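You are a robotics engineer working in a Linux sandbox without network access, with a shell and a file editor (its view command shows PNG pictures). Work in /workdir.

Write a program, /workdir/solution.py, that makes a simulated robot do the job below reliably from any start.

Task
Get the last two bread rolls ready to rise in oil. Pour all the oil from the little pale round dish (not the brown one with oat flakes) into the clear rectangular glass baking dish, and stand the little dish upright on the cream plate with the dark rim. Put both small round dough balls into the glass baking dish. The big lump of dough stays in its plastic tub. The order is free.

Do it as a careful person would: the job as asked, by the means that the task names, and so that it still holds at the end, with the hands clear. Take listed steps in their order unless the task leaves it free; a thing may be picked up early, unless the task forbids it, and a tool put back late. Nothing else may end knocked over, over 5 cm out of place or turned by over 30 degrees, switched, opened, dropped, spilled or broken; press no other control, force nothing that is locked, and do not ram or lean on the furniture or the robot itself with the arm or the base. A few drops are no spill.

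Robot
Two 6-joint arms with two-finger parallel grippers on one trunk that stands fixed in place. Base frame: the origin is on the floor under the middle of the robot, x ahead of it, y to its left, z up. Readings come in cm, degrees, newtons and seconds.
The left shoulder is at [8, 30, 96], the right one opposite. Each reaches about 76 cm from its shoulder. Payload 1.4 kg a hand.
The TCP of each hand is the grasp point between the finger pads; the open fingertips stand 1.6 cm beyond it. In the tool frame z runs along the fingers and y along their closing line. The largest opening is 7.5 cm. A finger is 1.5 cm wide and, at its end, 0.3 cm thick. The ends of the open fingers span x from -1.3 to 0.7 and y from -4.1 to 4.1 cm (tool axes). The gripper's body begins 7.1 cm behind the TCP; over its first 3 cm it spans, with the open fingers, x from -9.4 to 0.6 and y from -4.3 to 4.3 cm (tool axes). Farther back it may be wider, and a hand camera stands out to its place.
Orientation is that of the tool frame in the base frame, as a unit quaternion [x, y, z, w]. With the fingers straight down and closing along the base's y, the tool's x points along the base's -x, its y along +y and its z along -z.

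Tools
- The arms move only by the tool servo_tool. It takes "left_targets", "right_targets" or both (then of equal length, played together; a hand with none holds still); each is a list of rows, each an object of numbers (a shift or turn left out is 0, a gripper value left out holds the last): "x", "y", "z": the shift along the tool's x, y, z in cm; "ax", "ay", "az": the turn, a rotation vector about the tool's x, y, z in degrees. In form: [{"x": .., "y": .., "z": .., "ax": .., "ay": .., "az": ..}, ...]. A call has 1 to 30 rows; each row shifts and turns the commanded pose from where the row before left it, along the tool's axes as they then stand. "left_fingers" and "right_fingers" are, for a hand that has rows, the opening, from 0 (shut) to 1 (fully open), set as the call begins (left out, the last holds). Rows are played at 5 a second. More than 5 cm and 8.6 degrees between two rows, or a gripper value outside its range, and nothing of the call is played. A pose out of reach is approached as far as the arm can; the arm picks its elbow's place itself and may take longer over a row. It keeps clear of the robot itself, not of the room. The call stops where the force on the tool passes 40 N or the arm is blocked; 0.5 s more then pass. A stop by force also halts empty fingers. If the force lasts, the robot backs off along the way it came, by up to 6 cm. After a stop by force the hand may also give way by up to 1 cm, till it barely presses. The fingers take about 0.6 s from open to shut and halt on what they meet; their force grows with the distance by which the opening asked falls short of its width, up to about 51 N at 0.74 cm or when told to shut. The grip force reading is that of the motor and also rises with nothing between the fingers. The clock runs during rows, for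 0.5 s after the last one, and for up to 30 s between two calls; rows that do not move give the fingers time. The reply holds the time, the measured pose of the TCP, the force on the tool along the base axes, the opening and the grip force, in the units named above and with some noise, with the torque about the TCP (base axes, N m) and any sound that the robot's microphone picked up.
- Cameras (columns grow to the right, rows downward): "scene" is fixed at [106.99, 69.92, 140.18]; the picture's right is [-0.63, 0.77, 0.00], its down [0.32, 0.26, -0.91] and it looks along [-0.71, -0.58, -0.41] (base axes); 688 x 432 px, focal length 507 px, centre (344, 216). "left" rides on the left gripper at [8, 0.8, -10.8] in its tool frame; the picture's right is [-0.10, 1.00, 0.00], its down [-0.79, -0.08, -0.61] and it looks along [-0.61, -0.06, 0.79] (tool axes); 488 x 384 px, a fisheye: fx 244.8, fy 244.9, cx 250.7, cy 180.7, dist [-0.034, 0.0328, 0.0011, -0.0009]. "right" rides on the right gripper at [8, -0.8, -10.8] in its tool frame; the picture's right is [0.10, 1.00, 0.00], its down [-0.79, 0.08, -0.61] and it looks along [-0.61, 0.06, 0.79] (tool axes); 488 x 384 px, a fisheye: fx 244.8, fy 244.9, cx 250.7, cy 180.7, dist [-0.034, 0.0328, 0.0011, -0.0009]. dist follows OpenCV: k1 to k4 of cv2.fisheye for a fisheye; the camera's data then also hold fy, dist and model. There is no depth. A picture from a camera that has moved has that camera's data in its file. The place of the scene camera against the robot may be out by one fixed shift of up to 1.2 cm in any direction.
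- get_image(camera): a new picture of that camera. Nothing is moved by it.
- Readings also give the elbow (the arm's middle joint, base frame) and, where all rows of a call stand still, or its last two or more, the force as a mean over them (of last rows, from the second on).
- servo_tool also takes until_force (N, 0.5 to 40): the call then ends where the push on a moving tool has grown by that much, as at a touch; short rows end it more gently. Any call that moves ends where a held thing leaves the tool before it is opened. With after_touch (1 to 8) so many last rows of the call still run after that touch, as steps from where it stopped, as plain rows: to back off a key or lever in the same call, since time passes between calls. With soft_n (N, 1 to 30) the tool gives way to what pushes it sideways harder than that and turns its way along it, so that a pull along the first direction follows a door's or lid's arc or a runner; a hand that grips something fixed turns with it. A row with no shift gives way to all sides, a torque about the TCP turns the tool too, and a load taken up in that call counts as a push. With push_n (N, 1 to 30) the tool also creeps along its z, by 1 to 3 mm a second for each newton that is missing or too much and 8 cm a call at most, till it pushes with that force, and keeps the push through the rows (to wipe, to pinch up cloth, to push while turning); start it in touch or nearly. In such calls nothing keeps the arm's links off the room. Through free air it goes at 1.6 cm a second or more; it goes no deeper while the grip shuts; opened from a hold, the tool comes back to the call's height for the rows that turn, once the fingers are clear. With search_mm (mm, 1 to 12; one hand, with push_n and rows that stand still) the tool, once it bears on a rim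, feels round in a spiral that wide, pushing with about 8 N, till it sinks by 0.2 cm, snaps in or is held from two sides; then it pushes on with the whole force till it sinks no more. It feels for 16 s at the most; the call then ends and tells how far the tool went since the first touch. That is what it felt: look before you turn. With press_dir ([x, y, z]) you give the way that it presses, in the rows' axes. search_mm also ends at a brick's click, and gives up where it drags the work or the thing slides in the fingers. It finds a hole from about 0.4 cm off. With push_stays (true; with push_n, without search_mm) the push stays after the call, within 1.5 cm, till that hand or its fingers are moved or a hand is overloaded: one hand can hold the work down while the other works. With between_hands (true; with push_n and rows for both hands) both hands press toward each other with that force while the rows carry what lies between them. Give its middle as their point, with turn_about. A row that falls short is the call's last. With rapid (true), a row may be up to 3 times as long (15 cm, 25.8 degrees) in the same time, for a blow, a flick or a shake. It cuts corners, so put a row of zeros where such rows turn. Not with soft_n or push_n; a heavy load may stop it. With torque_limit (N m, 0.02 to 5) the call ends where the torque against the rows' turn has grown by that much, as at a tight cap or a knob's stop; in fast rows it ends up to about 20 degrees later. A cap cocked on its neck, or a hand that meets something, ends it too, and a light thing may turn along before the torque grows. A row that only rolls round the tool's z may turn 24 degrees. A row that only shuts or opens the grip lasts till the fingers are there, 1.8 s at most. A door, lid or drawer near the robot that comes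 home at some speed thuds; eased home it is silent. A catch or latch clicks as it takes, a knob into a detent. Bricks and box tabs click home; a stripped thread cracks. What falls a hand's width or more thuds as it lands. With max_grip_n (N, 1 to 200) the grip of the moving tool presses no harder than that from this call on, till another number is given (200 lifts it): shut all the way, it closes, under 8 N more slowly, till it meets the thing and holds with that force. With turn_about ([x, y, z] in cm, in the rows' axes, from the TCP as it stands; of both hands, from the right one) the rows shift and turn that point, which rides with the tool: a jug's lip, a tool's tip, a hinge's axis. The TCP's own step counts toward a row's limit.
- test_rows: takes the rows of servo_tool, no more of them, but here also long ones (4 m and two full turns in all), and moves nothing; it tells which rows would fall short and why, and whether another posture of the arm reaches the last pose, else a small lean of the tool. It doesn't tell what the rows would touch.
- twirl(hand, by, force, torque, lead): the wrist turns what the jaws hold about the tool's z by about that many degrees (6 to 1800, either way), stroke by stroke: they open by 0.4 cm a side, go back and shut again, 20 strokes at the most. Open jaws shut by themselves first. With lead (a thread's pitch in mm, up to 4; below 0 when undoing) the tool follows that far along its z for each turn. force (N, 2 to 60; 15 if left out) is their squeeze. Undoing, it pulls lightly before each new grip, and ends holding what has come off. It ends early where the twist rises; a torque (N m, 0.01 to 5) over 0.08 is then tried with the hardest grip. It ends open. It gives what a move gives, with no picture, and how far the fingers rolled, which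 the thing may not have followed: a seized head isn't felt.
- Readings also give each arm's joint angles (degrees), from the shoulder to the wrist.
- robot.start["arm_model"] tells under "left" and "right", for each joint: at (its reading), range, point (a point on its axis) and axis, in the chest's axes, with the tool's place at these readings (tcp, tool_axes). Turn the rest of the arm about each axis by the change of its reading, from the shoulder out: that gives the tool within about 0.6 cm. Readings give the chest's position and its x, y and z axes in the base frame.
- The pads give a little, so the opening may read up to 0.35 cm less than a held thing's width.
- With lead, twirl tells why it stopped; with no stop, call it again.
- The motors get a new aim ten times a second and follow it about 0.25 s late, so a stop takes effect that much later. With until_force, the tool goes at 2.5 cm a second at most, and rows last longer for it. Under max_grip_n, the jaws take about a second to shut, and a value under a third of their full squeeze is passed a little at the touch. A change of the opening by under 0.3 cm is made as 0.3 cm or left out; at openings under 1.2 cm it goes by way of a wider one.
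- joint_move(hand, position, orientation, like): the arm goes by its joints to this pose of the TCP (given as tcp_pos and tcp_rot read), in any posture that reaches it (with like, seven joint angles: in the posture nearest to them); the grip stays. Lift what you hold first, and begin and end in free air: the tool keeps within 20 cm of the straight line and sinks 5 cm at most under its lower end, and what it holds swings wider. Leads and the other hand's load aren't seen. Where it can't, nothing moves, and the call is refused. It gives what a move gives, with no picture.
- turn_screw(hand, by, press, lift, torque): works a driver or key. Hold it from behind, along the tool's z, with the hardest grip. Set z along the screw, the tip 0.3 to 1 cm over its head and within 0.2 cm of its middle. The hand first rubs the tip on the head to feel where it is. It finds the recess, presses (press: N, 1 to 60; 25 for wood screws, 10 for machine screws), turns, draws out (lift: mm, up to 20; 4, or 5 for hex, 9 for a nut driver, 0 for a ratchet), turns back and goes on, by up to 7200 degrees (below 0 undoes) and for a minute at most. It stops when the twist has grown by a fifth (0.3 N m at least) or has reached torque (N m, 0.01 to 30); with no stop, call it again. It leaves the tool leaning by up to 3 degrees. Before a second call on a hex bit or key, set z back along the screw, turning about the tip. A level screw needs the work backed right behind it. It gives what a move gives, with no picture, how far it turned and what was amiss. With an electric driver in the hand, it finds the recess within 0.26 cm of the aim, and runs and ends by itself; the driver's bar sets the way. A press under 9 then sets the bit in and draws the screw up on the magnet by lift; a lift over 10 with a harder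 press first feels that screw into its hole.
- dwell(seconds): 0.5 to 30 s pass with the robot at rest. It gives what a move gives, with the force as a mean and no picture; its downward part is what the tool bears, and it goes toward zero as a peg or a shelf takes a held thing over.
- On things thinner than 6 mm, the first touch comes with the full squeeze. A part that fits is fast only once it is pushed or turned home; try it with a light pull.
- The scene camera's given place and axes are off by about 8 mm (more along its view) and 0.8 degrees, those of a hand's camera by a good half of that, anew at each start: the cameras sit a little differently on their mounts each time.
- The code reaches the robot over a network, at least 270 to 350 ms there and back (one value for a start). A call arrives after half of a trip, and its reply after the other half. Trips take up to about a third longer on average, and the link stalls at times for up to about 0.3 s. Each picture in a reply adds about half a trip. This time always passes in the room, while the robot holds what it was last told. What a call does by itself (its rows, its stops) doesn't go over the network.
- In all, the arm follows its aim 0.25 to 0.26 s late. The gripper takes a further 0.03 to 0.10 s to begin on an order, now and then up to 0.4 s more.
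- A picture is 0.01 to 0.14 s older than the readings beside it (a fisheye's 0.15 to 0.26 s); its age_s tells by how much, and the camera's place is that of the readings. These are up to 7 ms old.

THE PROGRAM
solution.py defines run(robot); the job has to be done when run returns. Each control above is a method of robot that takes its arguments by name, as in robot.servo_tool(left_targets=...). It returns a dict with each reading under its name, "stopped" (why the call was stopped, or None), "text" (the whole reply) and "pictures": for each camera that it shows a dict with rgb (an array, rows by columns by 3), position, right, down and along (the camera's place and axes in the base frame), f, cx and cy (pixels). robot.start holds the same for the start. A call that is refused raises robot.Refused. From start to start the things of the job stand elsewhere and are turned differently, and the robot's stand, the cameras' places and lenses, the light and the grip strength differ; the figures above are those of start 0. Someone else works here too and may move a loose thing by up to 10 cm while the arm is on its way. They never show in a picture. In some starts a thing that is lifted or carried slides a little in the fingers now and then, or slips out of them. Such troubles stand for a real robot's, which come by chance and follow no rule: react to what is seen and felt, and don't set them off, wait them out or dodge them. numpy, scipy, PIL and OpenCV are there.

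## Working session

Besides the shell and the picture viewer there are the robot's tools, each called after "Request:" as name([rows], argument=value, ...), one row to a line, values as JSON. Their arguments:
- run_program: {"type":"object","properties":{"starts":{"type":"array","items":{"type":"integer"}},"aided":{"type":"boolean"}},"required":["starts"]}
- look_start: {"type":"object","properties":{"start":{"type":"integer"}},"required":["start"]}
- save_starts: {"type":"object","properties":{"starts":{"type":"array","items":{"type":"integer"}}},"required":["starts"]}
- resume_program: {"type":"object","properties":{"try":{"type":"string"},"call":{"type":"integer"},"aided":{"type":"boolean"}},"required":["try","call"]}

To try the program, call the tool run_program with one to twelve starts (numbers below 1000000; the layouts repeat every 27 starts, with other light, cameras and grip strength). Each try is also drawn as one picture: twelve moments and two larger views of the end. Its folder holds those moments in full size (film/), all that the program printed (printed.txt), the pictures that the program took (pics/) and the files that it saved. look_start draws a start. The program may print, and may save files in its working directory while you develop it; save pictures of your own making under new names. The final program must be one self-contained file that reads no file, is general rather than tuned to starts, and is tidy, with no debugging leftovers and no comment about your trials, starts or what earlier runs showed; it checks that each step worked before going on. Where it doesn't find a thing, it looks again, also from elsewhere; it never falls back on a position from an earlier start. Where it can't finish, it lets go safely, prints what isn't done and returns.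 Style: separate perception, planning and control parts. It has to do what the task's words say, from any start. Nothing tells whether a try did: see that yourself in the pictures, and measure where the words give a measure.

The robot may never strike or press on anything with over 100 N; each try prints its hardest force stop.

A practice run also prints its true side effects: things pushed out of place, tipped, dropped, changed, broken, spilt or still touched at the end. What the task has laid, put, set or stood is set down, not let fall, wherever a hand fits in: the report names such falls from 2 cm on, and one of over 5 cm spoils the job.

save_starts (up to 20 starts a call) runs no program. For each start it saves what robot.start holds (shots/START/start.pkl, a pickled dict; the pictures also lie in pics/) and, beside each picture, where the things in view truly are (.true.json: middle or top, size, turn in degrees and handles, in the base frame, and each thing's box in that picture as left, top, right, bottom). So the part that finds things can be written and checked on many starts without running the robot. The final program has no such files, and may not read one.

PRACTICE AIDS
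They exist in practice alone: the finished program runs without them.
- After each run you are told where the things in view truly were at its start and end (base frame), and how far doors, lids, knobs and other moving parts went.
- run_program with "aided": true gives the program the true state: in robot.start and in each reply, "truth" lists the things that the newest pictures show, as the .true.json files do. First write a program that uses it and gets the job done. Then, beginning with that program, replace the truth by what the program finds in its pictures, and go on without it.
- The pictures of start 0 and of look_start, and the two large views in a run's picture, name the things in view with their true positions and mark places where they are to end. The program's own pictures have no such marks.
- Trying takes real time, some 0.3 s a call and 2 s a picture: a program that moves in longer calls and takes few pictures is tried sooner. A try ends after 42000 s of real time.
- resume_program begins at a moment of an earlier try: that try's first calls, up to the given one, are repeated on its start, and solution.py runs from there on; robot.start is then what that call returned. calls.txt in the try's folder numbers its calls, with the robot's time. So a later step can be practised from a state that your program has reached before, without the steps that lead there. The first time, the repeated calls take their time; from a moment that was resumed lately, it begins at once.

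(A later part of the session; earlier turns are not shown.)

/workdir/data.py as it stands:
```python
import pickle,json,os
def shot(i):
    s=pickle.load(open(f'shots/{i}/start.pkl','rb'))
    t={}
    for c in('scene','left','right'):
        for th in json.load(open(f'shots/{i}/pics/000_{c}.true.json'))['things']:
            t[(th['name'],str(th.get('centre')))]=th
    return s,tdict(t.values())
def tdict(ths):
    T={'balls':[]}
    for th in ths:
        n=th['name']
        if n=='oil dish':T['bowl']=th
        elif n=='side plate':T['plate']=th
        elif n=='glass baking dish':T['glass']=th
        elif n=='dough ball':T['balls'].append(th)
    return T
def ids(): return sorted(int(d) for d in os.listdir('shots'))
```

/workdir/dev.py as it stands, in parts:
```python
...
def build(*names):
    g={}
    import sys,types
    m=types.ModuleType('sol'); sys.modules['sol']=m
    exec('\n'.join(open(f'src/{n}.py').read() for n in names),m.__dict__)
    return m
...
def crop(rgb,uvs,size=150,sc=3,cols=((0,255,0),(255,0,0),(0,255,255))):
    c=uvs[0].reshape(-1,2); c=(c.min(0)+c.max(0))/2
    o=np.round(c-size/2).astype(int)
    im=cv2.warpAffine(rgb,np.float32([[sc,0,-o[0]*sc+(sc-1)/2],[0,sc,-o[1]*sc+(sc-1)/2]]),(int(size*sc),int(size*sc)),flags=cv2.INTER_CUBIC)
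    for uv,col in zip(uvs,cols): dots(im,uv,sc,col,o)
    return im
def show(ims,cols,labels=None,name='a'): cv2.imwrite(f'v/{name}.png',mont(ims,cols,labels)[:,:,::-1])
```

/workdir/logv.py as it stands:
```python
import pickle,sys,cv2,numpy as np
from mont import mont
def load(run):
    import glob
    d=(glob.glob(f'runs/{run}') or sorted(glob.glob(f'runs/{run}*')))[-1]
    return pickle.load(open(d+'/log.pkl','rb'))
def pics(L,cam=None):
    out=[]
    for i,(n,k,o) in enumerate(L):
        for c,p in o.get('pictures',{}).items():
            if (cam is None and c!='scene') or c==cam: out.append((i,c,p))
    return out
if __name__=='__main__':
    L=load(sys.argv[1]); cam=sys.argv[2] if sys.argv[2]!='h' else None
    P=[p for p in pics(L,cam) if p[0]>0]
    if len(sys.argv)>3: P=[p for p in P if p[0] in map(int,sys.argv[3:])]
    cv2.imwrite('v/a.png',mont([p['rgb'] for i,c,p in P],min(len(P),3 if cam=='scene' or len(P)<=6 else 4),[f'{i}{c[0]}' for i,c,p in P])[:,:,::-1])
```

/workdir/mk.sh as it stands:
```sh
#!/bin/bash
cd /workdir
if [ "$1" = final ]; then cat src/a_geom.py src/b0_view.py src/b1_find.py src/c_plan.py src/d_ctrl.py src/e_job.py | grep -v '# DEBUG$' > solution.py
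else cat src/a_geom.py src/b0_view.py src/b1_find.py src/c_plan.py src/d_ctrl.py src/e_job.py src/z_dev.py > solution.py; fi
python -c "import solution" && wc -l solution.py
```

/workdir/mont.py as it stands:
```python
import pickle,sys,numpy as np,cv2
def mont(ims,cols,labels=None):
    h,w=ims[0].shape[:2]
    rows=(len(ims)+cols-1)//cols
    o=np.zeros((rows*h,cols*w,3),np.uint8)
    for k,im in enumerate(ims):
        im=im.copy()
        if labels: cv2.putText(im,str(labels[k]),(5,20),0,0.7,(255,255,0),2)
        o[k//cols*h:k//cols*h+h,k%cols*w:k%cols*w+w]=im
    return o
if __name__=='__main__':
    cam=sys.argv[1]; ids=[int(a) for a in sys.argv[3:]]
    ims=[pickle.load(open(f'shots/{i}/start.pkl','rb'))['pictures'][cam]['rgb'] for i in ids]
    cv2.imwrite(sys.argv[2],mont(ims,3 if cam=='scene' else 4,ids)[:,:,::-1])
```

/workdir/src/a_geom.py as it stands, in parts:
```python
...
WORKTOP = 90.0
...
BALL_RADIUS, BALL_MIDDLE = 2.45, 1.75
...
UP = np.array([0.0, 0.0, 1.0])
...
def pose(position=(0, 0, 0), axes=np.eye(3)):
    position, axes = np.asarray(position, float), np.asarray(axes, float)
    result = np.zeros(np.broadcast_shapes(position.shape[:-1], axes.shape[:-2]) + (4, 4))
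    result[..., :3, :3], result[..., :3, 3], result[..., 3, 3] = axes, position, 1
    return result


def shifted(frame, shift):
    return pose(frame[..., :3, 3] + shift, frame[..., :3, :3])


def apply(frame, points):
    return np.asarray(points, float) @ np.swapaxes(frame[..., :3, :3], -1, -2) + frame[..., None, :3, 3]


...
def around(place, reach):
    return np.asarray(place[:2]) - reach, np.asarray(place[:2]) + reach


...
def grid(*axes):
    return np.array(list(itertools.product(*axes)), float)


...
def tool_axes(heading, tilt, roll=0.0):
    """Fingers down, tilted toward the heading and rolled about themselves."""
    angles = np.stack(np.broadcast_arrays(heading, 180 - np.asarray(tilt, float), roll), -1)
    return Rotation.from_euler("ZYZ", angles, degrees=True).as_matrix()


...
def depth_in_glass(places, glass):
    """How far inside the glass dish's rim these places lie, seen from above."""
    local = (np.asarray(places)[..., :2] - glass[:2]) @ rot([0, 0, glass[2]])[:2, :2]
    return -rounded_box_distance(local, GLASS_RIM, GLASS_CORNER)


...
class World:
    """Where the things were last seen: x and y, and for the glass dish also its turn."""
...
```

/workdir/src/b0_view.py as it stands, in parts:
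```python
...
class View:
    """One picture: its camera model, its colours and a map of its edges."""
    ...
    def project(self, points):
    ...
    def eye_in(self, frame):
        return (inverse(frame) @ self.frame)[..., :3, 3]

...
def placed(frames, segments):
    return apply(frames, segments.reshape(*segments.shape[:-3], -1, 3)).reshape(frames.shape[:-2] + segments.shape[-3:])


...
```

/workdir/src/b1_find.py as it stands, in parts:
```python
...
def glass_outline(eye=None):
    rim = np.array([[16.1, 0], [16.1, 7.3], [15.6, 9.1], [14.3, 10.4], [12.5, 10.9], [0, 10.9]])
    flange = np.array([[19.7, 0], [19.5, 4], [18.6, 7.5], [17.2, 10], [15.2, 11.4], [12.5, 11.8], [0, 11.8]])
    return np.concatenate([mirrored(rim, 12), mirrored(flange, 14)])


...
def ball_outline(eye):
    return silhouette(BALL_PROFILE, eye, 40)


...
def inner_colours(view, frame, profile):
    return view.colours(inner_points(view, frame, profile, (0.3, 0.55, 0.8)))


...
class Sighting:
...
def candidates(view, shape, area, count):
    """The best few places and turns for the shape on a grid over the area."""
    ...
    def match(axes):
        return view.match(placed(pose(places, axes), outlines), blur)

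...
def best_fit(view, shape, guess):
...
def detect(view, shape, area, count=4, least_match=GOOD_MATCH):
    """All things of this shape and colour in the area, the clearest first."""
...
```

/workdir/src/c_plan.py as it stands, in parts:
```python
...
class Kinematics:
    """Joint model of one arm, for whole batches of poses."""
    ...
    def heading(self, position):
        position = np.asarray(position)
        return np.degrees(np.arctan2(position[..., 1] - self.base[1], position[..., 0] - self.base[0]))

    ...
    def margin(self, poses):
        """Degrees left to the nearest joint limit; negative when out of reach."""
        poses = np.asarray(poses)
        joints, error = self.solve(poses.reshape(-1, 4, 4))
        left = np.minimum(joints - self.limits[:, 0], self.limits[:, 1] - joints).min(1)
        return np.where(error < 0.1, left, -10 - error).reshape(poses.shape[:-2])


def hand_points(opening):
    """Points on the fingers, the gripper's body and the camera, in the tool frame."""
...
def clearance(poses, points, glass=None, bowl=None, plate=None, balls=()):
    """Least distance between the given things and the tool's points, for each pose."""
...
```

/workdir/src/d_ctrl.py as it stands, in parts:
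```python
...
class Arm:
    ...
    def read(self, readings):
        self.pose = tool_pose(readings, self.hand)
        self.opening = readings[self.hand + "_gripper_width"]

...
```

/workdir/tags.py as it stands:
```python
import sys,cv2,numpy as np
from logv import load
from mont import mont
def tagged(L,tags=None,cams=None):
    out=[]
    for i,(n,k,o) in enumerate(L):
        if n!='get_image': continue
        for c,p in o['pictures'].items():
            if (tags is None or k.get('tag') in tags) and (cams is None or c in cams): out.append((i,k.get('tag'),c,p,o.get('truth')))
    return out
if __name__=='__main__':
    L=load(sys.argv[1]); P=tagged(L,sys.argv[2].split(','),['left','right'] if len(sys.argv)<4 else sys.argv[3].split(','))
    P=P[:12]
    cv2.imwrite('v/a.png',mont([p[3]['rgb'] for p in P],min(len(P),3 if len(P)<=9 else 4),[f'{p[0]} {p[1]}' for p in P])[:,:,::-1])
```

Request:
resume_program(try="043_start52023", call=114, aided=true)

```text
start 52023: the program ran to its end; ended at 253 s after 25 calls; force stops 0; side effects: none; picture: runs/050_start52023/film.png
truly, at the start (base frame, cm): oil dish middle [42.4, -2.8, 91.5], turned 10.0 degrees; glass baking dish middle [56.0, 25.0, 92.7], turned 0.0 degrees; side plate middle [62.0, 0.0, 90.9], turned -90.0 degrees; dough ball middle [60.9, 46.1, 91.5]; glass dish top [56.0, 25.0, 90.5], turned 0.0 degrees; dough ball middle [48.0, 45.9, 91.5]; right bench cupboard drawer middle [60.0, -25.0, 77.9], slid to 0.0 (shut 0.0, open 47.5)
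truly, at the end (base frame, cm): oil dish middle [61.9, 0.3, 91.9], turned 34.0 degrees; glass baking dish middle [56.0, 25.0, 92.7], turned 0.0 degrees; side plate middle [62.0, 0.0, 90.9], turned -90.0 degrees; dough ball middle [58.2, 44.3, 91.7]; dough ball middle [60.2, 25.1, 92.1]; middle bench cupboard drawer middle [60.0, 35.0, 77.9], slid to 0.0 (shut 0.0, open 47.5); plastic dough tub middle [91.8, 48.3, 96.3], turned 163.0 degrees; terry towel middle [88.1, 31.2, 90.3], its own corners [[77.1, 63.8, 90.7], [73.5, 4.0, 90.5], [100.4, -0.3, 90.6], [104.1, 59.4, 90.3]], 100% lying open; kitchen scale tare button middle [66.7, 83.6, 91.9], slid to -0.0 (shut 0.0, open 0.2)
truly, parts that move: right bench cupboard drawer slides from 0 (shut) to 475 (open) mm: 0 at the start, 0 to 0 on the way, 0 at the end; middle bench cupboard drawer slides from 0 (shut) to 475 (open) mm: 0 at the start, 0 to 0 on the way, 0 at the end; kitchen scale tare button slides from 0 (shut) to 2 (open) mm: -0 at the start, -0 to -0 on the way, -0 at the end
ball [ 0.34 -0.7   0.96]; up x60.3 w6.80 z93.8 ; shift x61.7 w6.80 z94.2 ; down x61.7 w6.80 z92.1 ; ease x61.5 w6.80 z92.5 ; ball [ 1.24 -0.6   0.26]; grip x61.7 w4.42 z92.6 ; wait x61.7 w4.03 z92.6 ; ball [ 1.38 -0.46  0.18]; lift x61.5 w3.66 z94.1 ; wait x61.5 w3.66 z94.1 ; ball [ 1.91 -0.42  0.56]; lift x61.6 w2.24 z97.3 stopped in row 5 (left hand): the held thing left the tool; ; wait x61.6 w2.24 z97.2 ; ball [ 6.54 -1.28  1.81]; shake 2 x61.5 w2.24 z96.6 ; ball [ 6.04 -1.27  1.45]; shake 4.8 x61.8 w2.24 z103.3 ; ball [10.83 -1.25  5.82]; shake 10 x61.4 w2.24 z102.2 ; ball [ 9.59 -1.29  5.63]; down x61.4 w2.24 z97.0 ; open x61.3 w6.73 z96.6 ; up x61.4 w6.73 z102.7 ; ball [ 9.98 -1.28  5.92]
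```

```bash
cd /workdir && cat > t28.py <<'E'
from dev import *
S=build('a_geom','b0_view','b1_find','c_plan'); S.note=lambda *a:None
from types import SimpleNamespace
globals().update({k:getattr(S,k) for k in dir(S) if not k.startswith('__')})
st=pickle.load(open('shots/1/start.pkl','rb'))
K={h:S.Kinematics(st,h) for h in S.HANDS}; print(K['left'].limits)
def opts(kin,w,ball,opening):
    middle=np.array([*ball[:2],WORKTOP+BALL_MIDDLE])
    ch=grid(np.arange(-75,76,15),np.arange(0,51,5),np.arange(-150,151,15))
    axes=tool_axes(kin.heading(middle)+ch[:,0],ch[:,1],ch[:,2]); pts=hand_points(opening); f=pts[:,2]>-7.2
    P=pose(middle+0.3*axes[:,:,0],axes); lift=WORKTOP-apply(P,pts[f])[...,2].min(1); P=shifted(P,np.outer(lift,UP))
    room=np.minimum(clearance(P,pts,w.glass),apply(P,pts[~f])[...,2].min(1)-WORKTOP-0.5)
    m=kin.margin(P); ok=(m>3)&(room>0)
    if not ok.any(): return 'none (room %.1f)'%room[m>3].max()
    i=np.argmin(np.where(ok,lift,9)); return '%s lift %.1f room %.1f m %.0f'%(ch[i],lift[i],room[i],m[i])
for g in ((56,20,0),(64,15,0)):
  w=World(None,None,np.array(g,float))
  for x in (-10,-4,2,8):
    for d in (2,3,4,5):
        b=np.array([g[0]+x,g[1]+11.2+d]); print(b,d,opts(K['left'],w,b,6.8),' | ',opts(K['left'],w,b,6.0))
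E
python t28.py
```

```text
[[-148.  173.]
 [ -88.  118.]
 [  20.  175.]
 [ -88.   88.]
 [   2.  178.]
 [-118.  118.]]
[46.  33.2] 2 [ -60.    5. -150.] lift 0.0 room 0.0 m 22  |  [ -60.    5. -150.] lift 0.0 room 0.0 m 22
[46.  34.2] 3 [ -75.    0. -150.] lift -0.2 room 0.2 m 17  |  [ -75.    0. -150.] lift -0.2 room 0.3 m 17
[46.  35.2] 4 [-75.  50.   0.] lift -0.2 room 0.5 m 27  |  [-75.  50.   0.] lift -0.2 room 0.5 m 27
[46.  36.2] 5 [-75.  50.   0.] lift -0.2 room 0.5 m 27  |  [-75.  50.   0.] lift -0.2 room 0.5 m 27
[52.  33.2] 2 [ -60.   10. -150.] lift 0.2 room 0.0 m 17  |  [ -60.   10. -150.] lift 0.2 room 0.1 m 17
[52.  34.2] 3 [ -75.    0. -150.] lift -0.2 room 0.2 m 5  |  [ -75.    0. -150.] lift -0.2 room 0.2 m 5
[52.  35.2] 4 [-75.  50.   0.] lift -0.2 room 0.5 m 22  |  [-75.  50.   0.] lift -0.2 room 0.5 m 22
[52.  36.2] 5 [-75.  50.   0.] lift -0.2 room 0.5 m 22  |  [-75.  50.   0.] lift -0.2 room 0.5 m 22
[58.  33.2] 2 [ -45.   15. -135.] lift 0.5 room 0.0 m 13  |  [ -30.   10. -120.] lift 0.4 room 0.0 m 8
[58.  34.2] 3 [ -30.   10. -120.] lift 0.4 room 0.9 m 7  |  [ -45.   15. -150.] lift 0.3 room 0.1 m 17
[58.  35.2] 4 [-75.  50.   0.] lift -0.2 room 0.5 m 7  |  [-75.  50.   0.] lift -0.2 room 0.5 m 7
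[58.  36.2] 5 [-75.  50.   0.] lift -0.2 room 0.5 m 7  |  [-75.  50.   0.] lift -0.2 room 0.5 m 7
[64.  33.2] 2 [ -15.   25. -105.] lift 1.3 room 0.0 m 20  |  [ -15.   25. -105.] lift 1.1 room 0.0 m 20
[64.  34.2] 3 [-60.  45.  30.] lift 1.1 room 0.2 m 13  |  [ -30.   25. -135.] lift 0.8 room 0.1 m 18
[64.  35.2] 4 [-60.  50.  15.] lift 0.5 room 0.5 m 14  |  [-60.  50.  15.] lift 0.5 room 0.6 m 14
[64.  36.2] 5 [-45.  50.   0.] lift -0.2 room 0.5 m 37  |  [-45.  50.   0.] lift -0.2 room 0.5 m 37
[54.  28.2] 2 [ -60.    5. -150.] lift 0.0 room 0.2 m 8  |  [ -60.    5. -150.] lift 0.0 room 0.2 m 8
[54.  29.2] 3 [ -45.    0. -150.] lift -0.2 room 0.0 m 6  |  [-75.  50.   0.] lift -0.2 room 0.1 m 19
[54.  30.2] 4 [-75.  50.   0.] lift -0.2 room 0.5 m 19  |  [-75.  50.   0.] lift -0.2 room 0.5 m 19
[54.  31.2] 5 [-75.  50.   0.] lift -0.2 room 0.5 m 19  |  [-75.  50.   0.] lift -0.2 room 0.5 m 19
[60.  28.2] 2 [ -30.   15. -120.] lift 0.7 room 0.3 m 11  |  [ -30.   15. -120.] lift 0.6 room 0.3 m 11
[60.  29.2] 3 [ -45.   15. -150.] lift 0.4 room 0.3 m 10  |  [ -45.   15. -150.] lift 0.3 room 0.4 m 10
[60.  30.2] 4 [-60.  50.   0.] lift -0.2 room 0.2 m 37  |  [-60.  50.   0.] lift -0.2 room 0.4 m 37
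[60.  31.2] 5 [-60.  50.   0.] lift -0.2 room 0.5 m 37  |  [-60.  50.   0.] lift -0.2 room 0.5 m 37
[66.  28.2] 2 [ -15.   30. -105.] lift 1.5 room 0.3 m 21  |  [ -15.   30. -105.] lift 1.3 room 0.3 m 21
[66.  29.2] 3 [ -30.   30. -135.] lift 1.1 room 0.2 m 18  |  [ -45.   35. -150.] lift 0.7 room 0.0 m 9
[66.  30.2] 4 [-45.  50.  15.] lift 0.5 room 0.1 m 32  |  [-45.  50.  15.] lift 0.5 room 0.2 m 32
[66.  31.2] 5 [-45.  50.   0.] lift -0.2 room 0.5 m 27  |  [-45.  50.   0.] lift -0.2 room 0.5 m 27
[72.  28.2] 2 [  0.  40. -90.] lift 1.9 room 0.2 m 6  |  [  0.  40. -90.] lift 1.6 room 0.1 m 8
[72.  29.2] 3 [ -15.   40. -120.] lift 1.7 room 0.2 m 10  |  [ -15.   40. -120.] lift 1.4 room 0.3 m 11
[72.  30.2] 4 [ -30.   45. -135.] lift 1.5 room 0.8 m 4  |  [ -30.   45. -135.] lift 1.3 room 0.9 m 5
[72.  31.2] 5 [-15.  50. -30.] lift 1.2 room 0.1 m 4  |  [-30.  50.  30.] lift 1.0 room 0.2 m 8
```

```bash
cd /workdir && cat rs.py; cat src/z_fault.py; cat mkf.py; cat > t29.py <<'E'
from dev import *
import json
from PIL import Image
S=build('a_geom','b0_view','b1_find','c_plan'); S.note=lambda *a:None
def pic(d,n):
    p=json.load(open(f'runs/{d}/pics/{n}.json')); p['rgb']=np.array(Image.open(f'runs/{d}/pics/{n}.png').convert('RGB')); return p
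ims=[]
for d,ns,b in (('042_start52022',('167_scene','183_scene'),(62,39.3)),('042_start52023',('147_scene','154_scene'),(59.7,40.6))):
    for n in ns:
        v=S.View(pic(d,n)); g=S.detect(v,S.GLASS,S.WORK_AREA,4)[0]; f=S.detect(v,S.BALL,S.around(b,6),3)
        print(d,n,'glass',g.place,[('%.2f'%s.match,s.place,'%.1f'%S.depth_in_glass(s.place,g.place)) for s in f])
        ims.append(crop(v.rgb,[v.project(S.placed(s.frame,S.ball_outline(v.eye_in(s.frame)))) for s in f[:1]]+[v.project(S.placed(g.frame,S.glass_outline()))],110,3) if f else np.zeros((330,330,3),np.uint8))
show(ims,4)
E
python t29.py
```

```text
# rs.py RUNPREFIX : short summary of runs
import sys,glob,re,pickle,numpy as np
from data import tdict
for d in sorted(glob.glob(f'runs/{sys.argv[1]}*'),key=lambda s:(s[:8],int(s.split('start')[1]))):
    try: txt=open(d+'/dbg.txt').read().split('\n')
    except FileNotFoundError: continue
    L=pickle.load(open(d+'/log.pkl','rb'))
    t=[o['time_s'] for n,k,o in L if 'time_s' in o][-1]
    carry=[];depth=[]
    for l in txt:
        m=re.search(r'oil d \[(.*?)\]( tilt (\d+))?',l)
        if m and 'watch_bowl' in l: carry.append('%.1f/%s'%(float(m[1].split(',')[2]),m[3] or 0))
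        if l.startswith('depth'): depth.append(l[6:])
    print(d[5:],'t=%.0f'%t,'| bowl z/tilt',' '.join(carry),'| depth',' '.join(depth))
    print('    ',' '.join(l[:60] for l in txt if l.startswith(('oil tint','pour '))),'| dough',' '.join('%.0f/%.0f'%tuple(map(float,l.split()[3:5])) for l in txt if l.startswith('dough in')))
    for l in txt:
        if l.startswith(('MISHAP','Traceback')) or 'heard' in l: print('     !',l[:60] if 'heard' not in l else l[:14]+l[l.index('heard'):])


_oil, _search, _pour, _stand, _lay = Job.do_oil, Job.search, Job.pour, Job.stand_bowl_on_plate, Job.lay_ball_in_glass
def _stale(self, key, place):
    if not self.fault.startswith('stale') or key in self.__dict__.setdefault('done', set()): return place
    self.done.add(key); a = (int(self.fault[5:]) + 70 * len(self.done)); note('STALE', key)
    return place + [*(9 * spin(a)[:2, 0]), 0]
def _s(self, shape):
    place = _search(self, shape)
    return place if shape is PLATE else _stale(self, shape.name, place)
def _po(self): self.world.glass = _stale(self, 'glass', self.world.glass); _pour(self)
def _st(self): self.world.plate = _stale(self, 'plate', self.world.plate); _stand(self)
def _la(self): self.world.glass = _stale(self, 'glass2', self.world.glass); _lay(self)
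Job.search, Job.pour, Job.stand_bowl_on_plate, Job.lay_ball_in_glass = _s, _po, _st, _la
def _no_oil(self):
    if self.fault.startswith('stale'): return _oil(self)
    self.world.plate = self.search(PLATE); self.world.bowl = self.search(BOWL); self.poured = self.bowl_on_plate = True
Job.do_oil = _no_oil
_init, _pick, _lower, _watch = Job.__init__, Job.pick_ball, Job.lower_round_ball, Job.watch_ball
def _i(self, robot):
    _init(self, robot); self.fault = FAULTS.get(round(robot.start['pictures']['scene']['position'][0], 2), ''); self.picks = 0; self.watches = 0; print('fault', self.fault)
def _drop(arm, squeeze):
    try: arm.grip(squeeze, 4.0, rows=6)
    except Mishap: pass
    arm.grip(6.0, rows=3); arm.grip(DOUGH_NARROWEST, DOUGH_FORCE, rows=8); note('DROPPED')
def _p(self, ball):
    self.picks += 1; self.watches = 0
    _pick(self, ball)
    if self.fault == 'lift%d' % self.picks: _drop(self.hold.arm, 3.0)
    if self.fault == 'flat%d' % self.picks: _drop(self.hold.arm, 2.4)
    if self.fault == 'high%d' % self.picks: self.hold.arm.move(shifted(self.hold.arm.aim, 6 * UP)); _drop(self.hold.arm, 3.2)
def _w(self):
    self.watches += 1
    if self.fault == 'glass%d' % self.picks and self.watches == 2: _drop(self.hold.arm, 3.2)
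    _watch(self)
def _l(self, arm, grip, seen):
    if self.fault == 'miss%d' % self.picks:
        td = arm.touch_down
        def once(goal): arm.touch_down = td; td(shifted(goal, [2.5, 0, 0]))
        arm.touch_down = once
    _lower(self, arm, grip, seen)
Job.__init__, Job.pick_ball, Job.lower_round_ball, Job.watch_ball = _i, _p, _l, _w
import sys,glob,pickle,subprocess
F={}
for a in sys.argv[1:]:
    s,f=a.split('='); d=sorted(glob.glob(f'runs/0[23]*_start{s}/log.pkl'))[0]
    F[round(pickle.load(open(d,'rb'))[0][2]['pictures']['scene']['position'][0],2)]=f
assert len(F)==len(sys.argv)-1
subprocess.run('./mk.sh'); open('solution.py','a').write('FAULTS=%r\n'%F+open('src/z_fault.py').read()); print(F)
042_start52022 167_scene glass [53.81 24.4   4.95] []
042_start52022 183_scene glass [53.84 24.4   5.02] []
042_start52023 147_scene glass [54.48 24.74 -0.58] [('0.74', array([59.03, 40.7 ,  0.  ]), '-4.8')]
042_start52023 154_scene glass [54.47 24.79 -0.56] [('0.72', array([59.04, 40.7 ,  0.  ]), '-4.8')]
```

View /workdir/v/a.png

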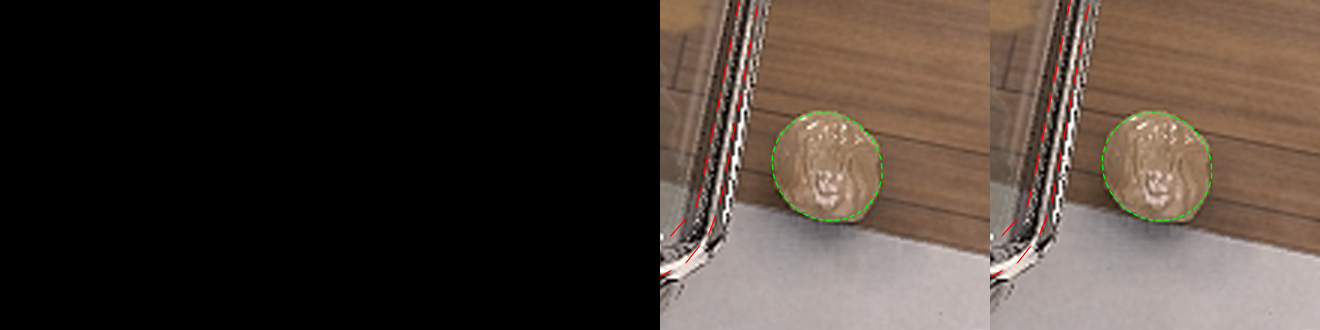

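```bash
cd /workdir && cat > t30.py <<'E'
exec(open('t29.py').read().split('ims=[]')[0])
S.note=print; ims=[]
for n in ('167_scene','124_scene'):
    v=S.View(pic('042_start52022',n)); g=S.detect(v,S.GLASS,S.WORK_AREA,4)[0]
    S.detect(v,S.BALL,S.around((62,41),6),3)
    ss=sorted([S.best_fit(v,S.BALL,x) for x in S.candidates(v,S.BALL,S.around((62,42),6),3)],key=lambda s:-s.match); s=ss[0]
    l,ch,h=S.inner_colours(v,s.frame,S.BALL_PROFILE); print(np.percentile(l,[50,95]),ch,h)
    ims.append(crop(v.rgb,[v.project(S.placed(s.frame,S.ball_outline(v.eye_in(s.frame)))),v.project(S.placed(g.frame,S.glass_outline()))],100,5))
show(ims,4)
E
python t30.py
```

```text
detect glass dish scene [('0.69*', [53.8, 24.4, 4.9]), ('0.69', [53.8, 24.4, 4.9]), ('0.69', [53.8, 24.4, 4.9]), ('0.39', [56.9, 53.5, -90.8])]
detect dough ball scene [('0.44', [62.3, 40.6, 0.0]), ('0.35', [58.3, 37.7, 0.0]), ('0.33c', [62.4, 37.5, 0.0])]
[0.57 0.79] 12.639894 70.55611
detect glass dish scene [('0.70*', [53.8, 24.4, 5.3]), ('0.70', [53.8, 24.4, 5.2]), ('0.70', [53.8, 24.4, 5.3]), ('0.38', [57.0, 53.7, -90.6])]
detect dough ball scene [('0.41', [60.3, 45.1, 0.0]), ('0.40', [62.4, 39.9, 0.0]), ('0.33', [58.4, 37.6, 0.0])]
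[0.71 0.78] 15.145012 73.088326
```

View /workdir/v/a.png

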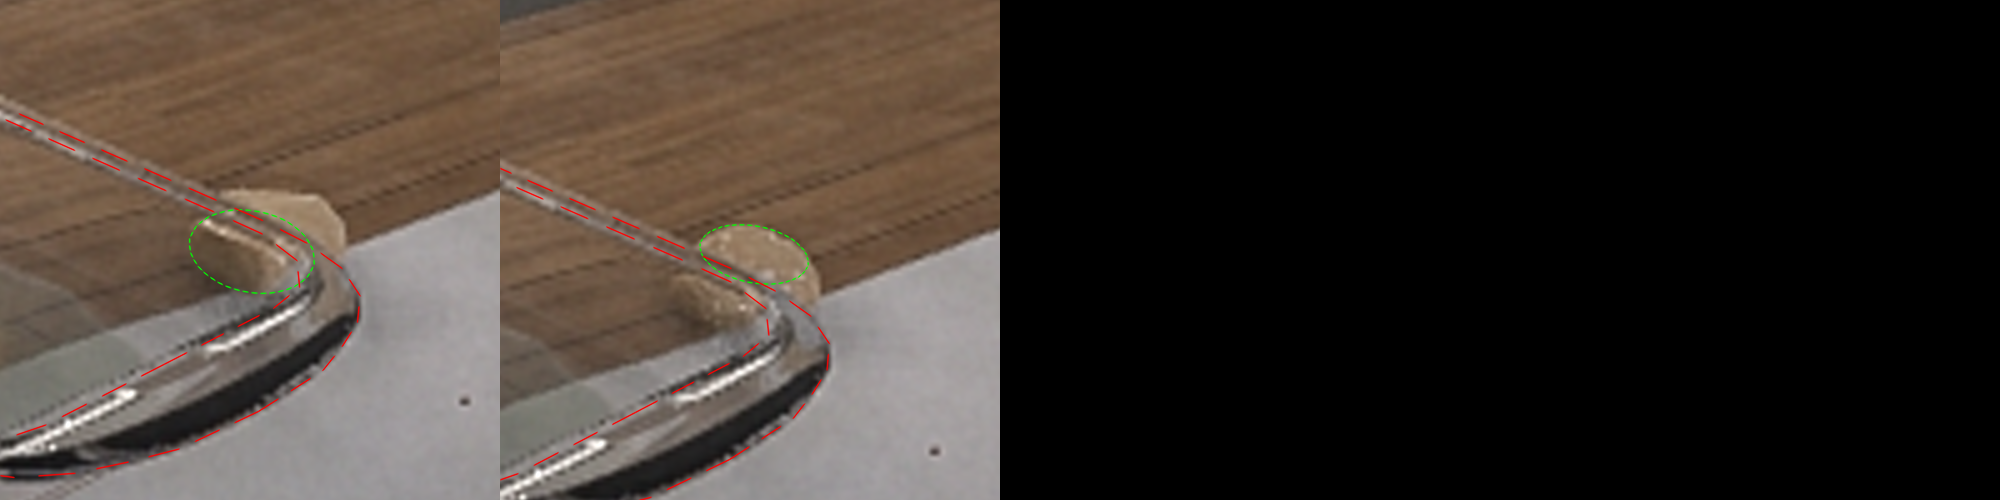

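```bash
cd /workdir && cat > t31.py <<'E'
from dev import *
import re
def arr(s): return np.array(s.split(),float)
for kind in ('set_down','lower_round_ball'):
  rows=[]
  for d in sorted(sum((glob.glob(f'runs/{a}*') for a in sys.argv[1:]),[])):
    try: L=pickle.load(open(d+'/log.pkl','rb'))
    except FileNotFoundError: continue
    N={}
    for l in open(d+'/dbg.txt'):
        m=re.match(r'  (\w+) t=([\d.]+) aim \[(.*?)\] lag \[(.*?)\]',l)
        if m: N[m[2]]=(arr(m[3])[2],arr(m[4])[2])
    S_=[(k['stack'],N.get('%.1f'%o['time_s'])) for n,k,o in L if n=='servo_tool']; S_=[s for s in S_ if s[1]]
    for i,(st,v) in enumerate(S_):
        if st[-2:]==['touch_down','settle'] and st[0]==kind:
            goal=v[0]+S_[i-1][1][1]-1.1; j=i+1; seq=[v]
            while j<len(S_) and S_[j][0][-1]=='touch_down': seq.append(S_[j][1]); j+=1
            z=[a+l-goal for a,l in seq]; rows.append((z[-2],d[5:],z,seq[-2][1]))
  print(kind,len(rows),np.percentile([r[0] for r in rows],[0,10,25,50,75,90,100]))
  for r in sorted(rows,key=lambda r:-r[0])[:9]: print('   ',r[1],np.array(r[2]),'lead %.1f'%r[3])
E
python t31.py 036 039 040 041 043
```

```text
set_down 32 [-0.09  0.08  0.17  0.26  0.3   0.36  0.54]
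    040_start41021 [1.12 0.6  0.57 0.54 0.64] lead 1.3
    041_start52002 [1.11 0.61 0.53 0.49 0.55] lead 1.4
    041_start52004 [0.66 0.61 0.55 0.46 0.46 0.43 0.5 ] lead 0.9
    036_start41013 [1.05 0.49 0.42 0.36 0.4 ] lead 1.1
    043_start52022 [1.12 0.48 0.49 0.47 0.4  0.35 0.36 0.37] lead 1.0
    036_start41019 [2.69 1.3  1.35 0.5  0.36 0.35 0.33 0.44] lead 1.4
    036_start41018 [0.51 0.44 0.4  0.37 0.32 0.38] lead 1.1
    036_start41021 [1.27 0.63 0.42 0.34 0.31 0.42] lead 1.4
    041_start52008 [0.46 0.43 0.36 0.33 0.3  0.45] lead 1.3
lower_round_ball 83 [-0.62 -0.38 -0.03  0.17  0.32  0.58  1.8 ]
    040_start41015 [2.04 1.83 1.8  2.02] lead 1.3
    039_start41015 [1.43 1.44 1.53] lead 1.0
    039_start41015 [1.42 1.37 1.99] lead 1.3
    039_start41015 [1.42 1.36 1.85] lead 1.1
    039_start41015 [1.07 0.97 0.92 1.14] lead 1.1
    041_start52007 [1.55 0.83 0.8  1.01] lead 1.4
    040_start41016 [1.08 0.75 0.67 0.63 0.69] lead 1.1
    043_start52022 [1.23 1.01 0.72 0.66 0.62 0.73] lead 1.4
    041_start52005 [1.27 0.9  0.78 0.62 0.58 0.6 ] lead 1.5
```

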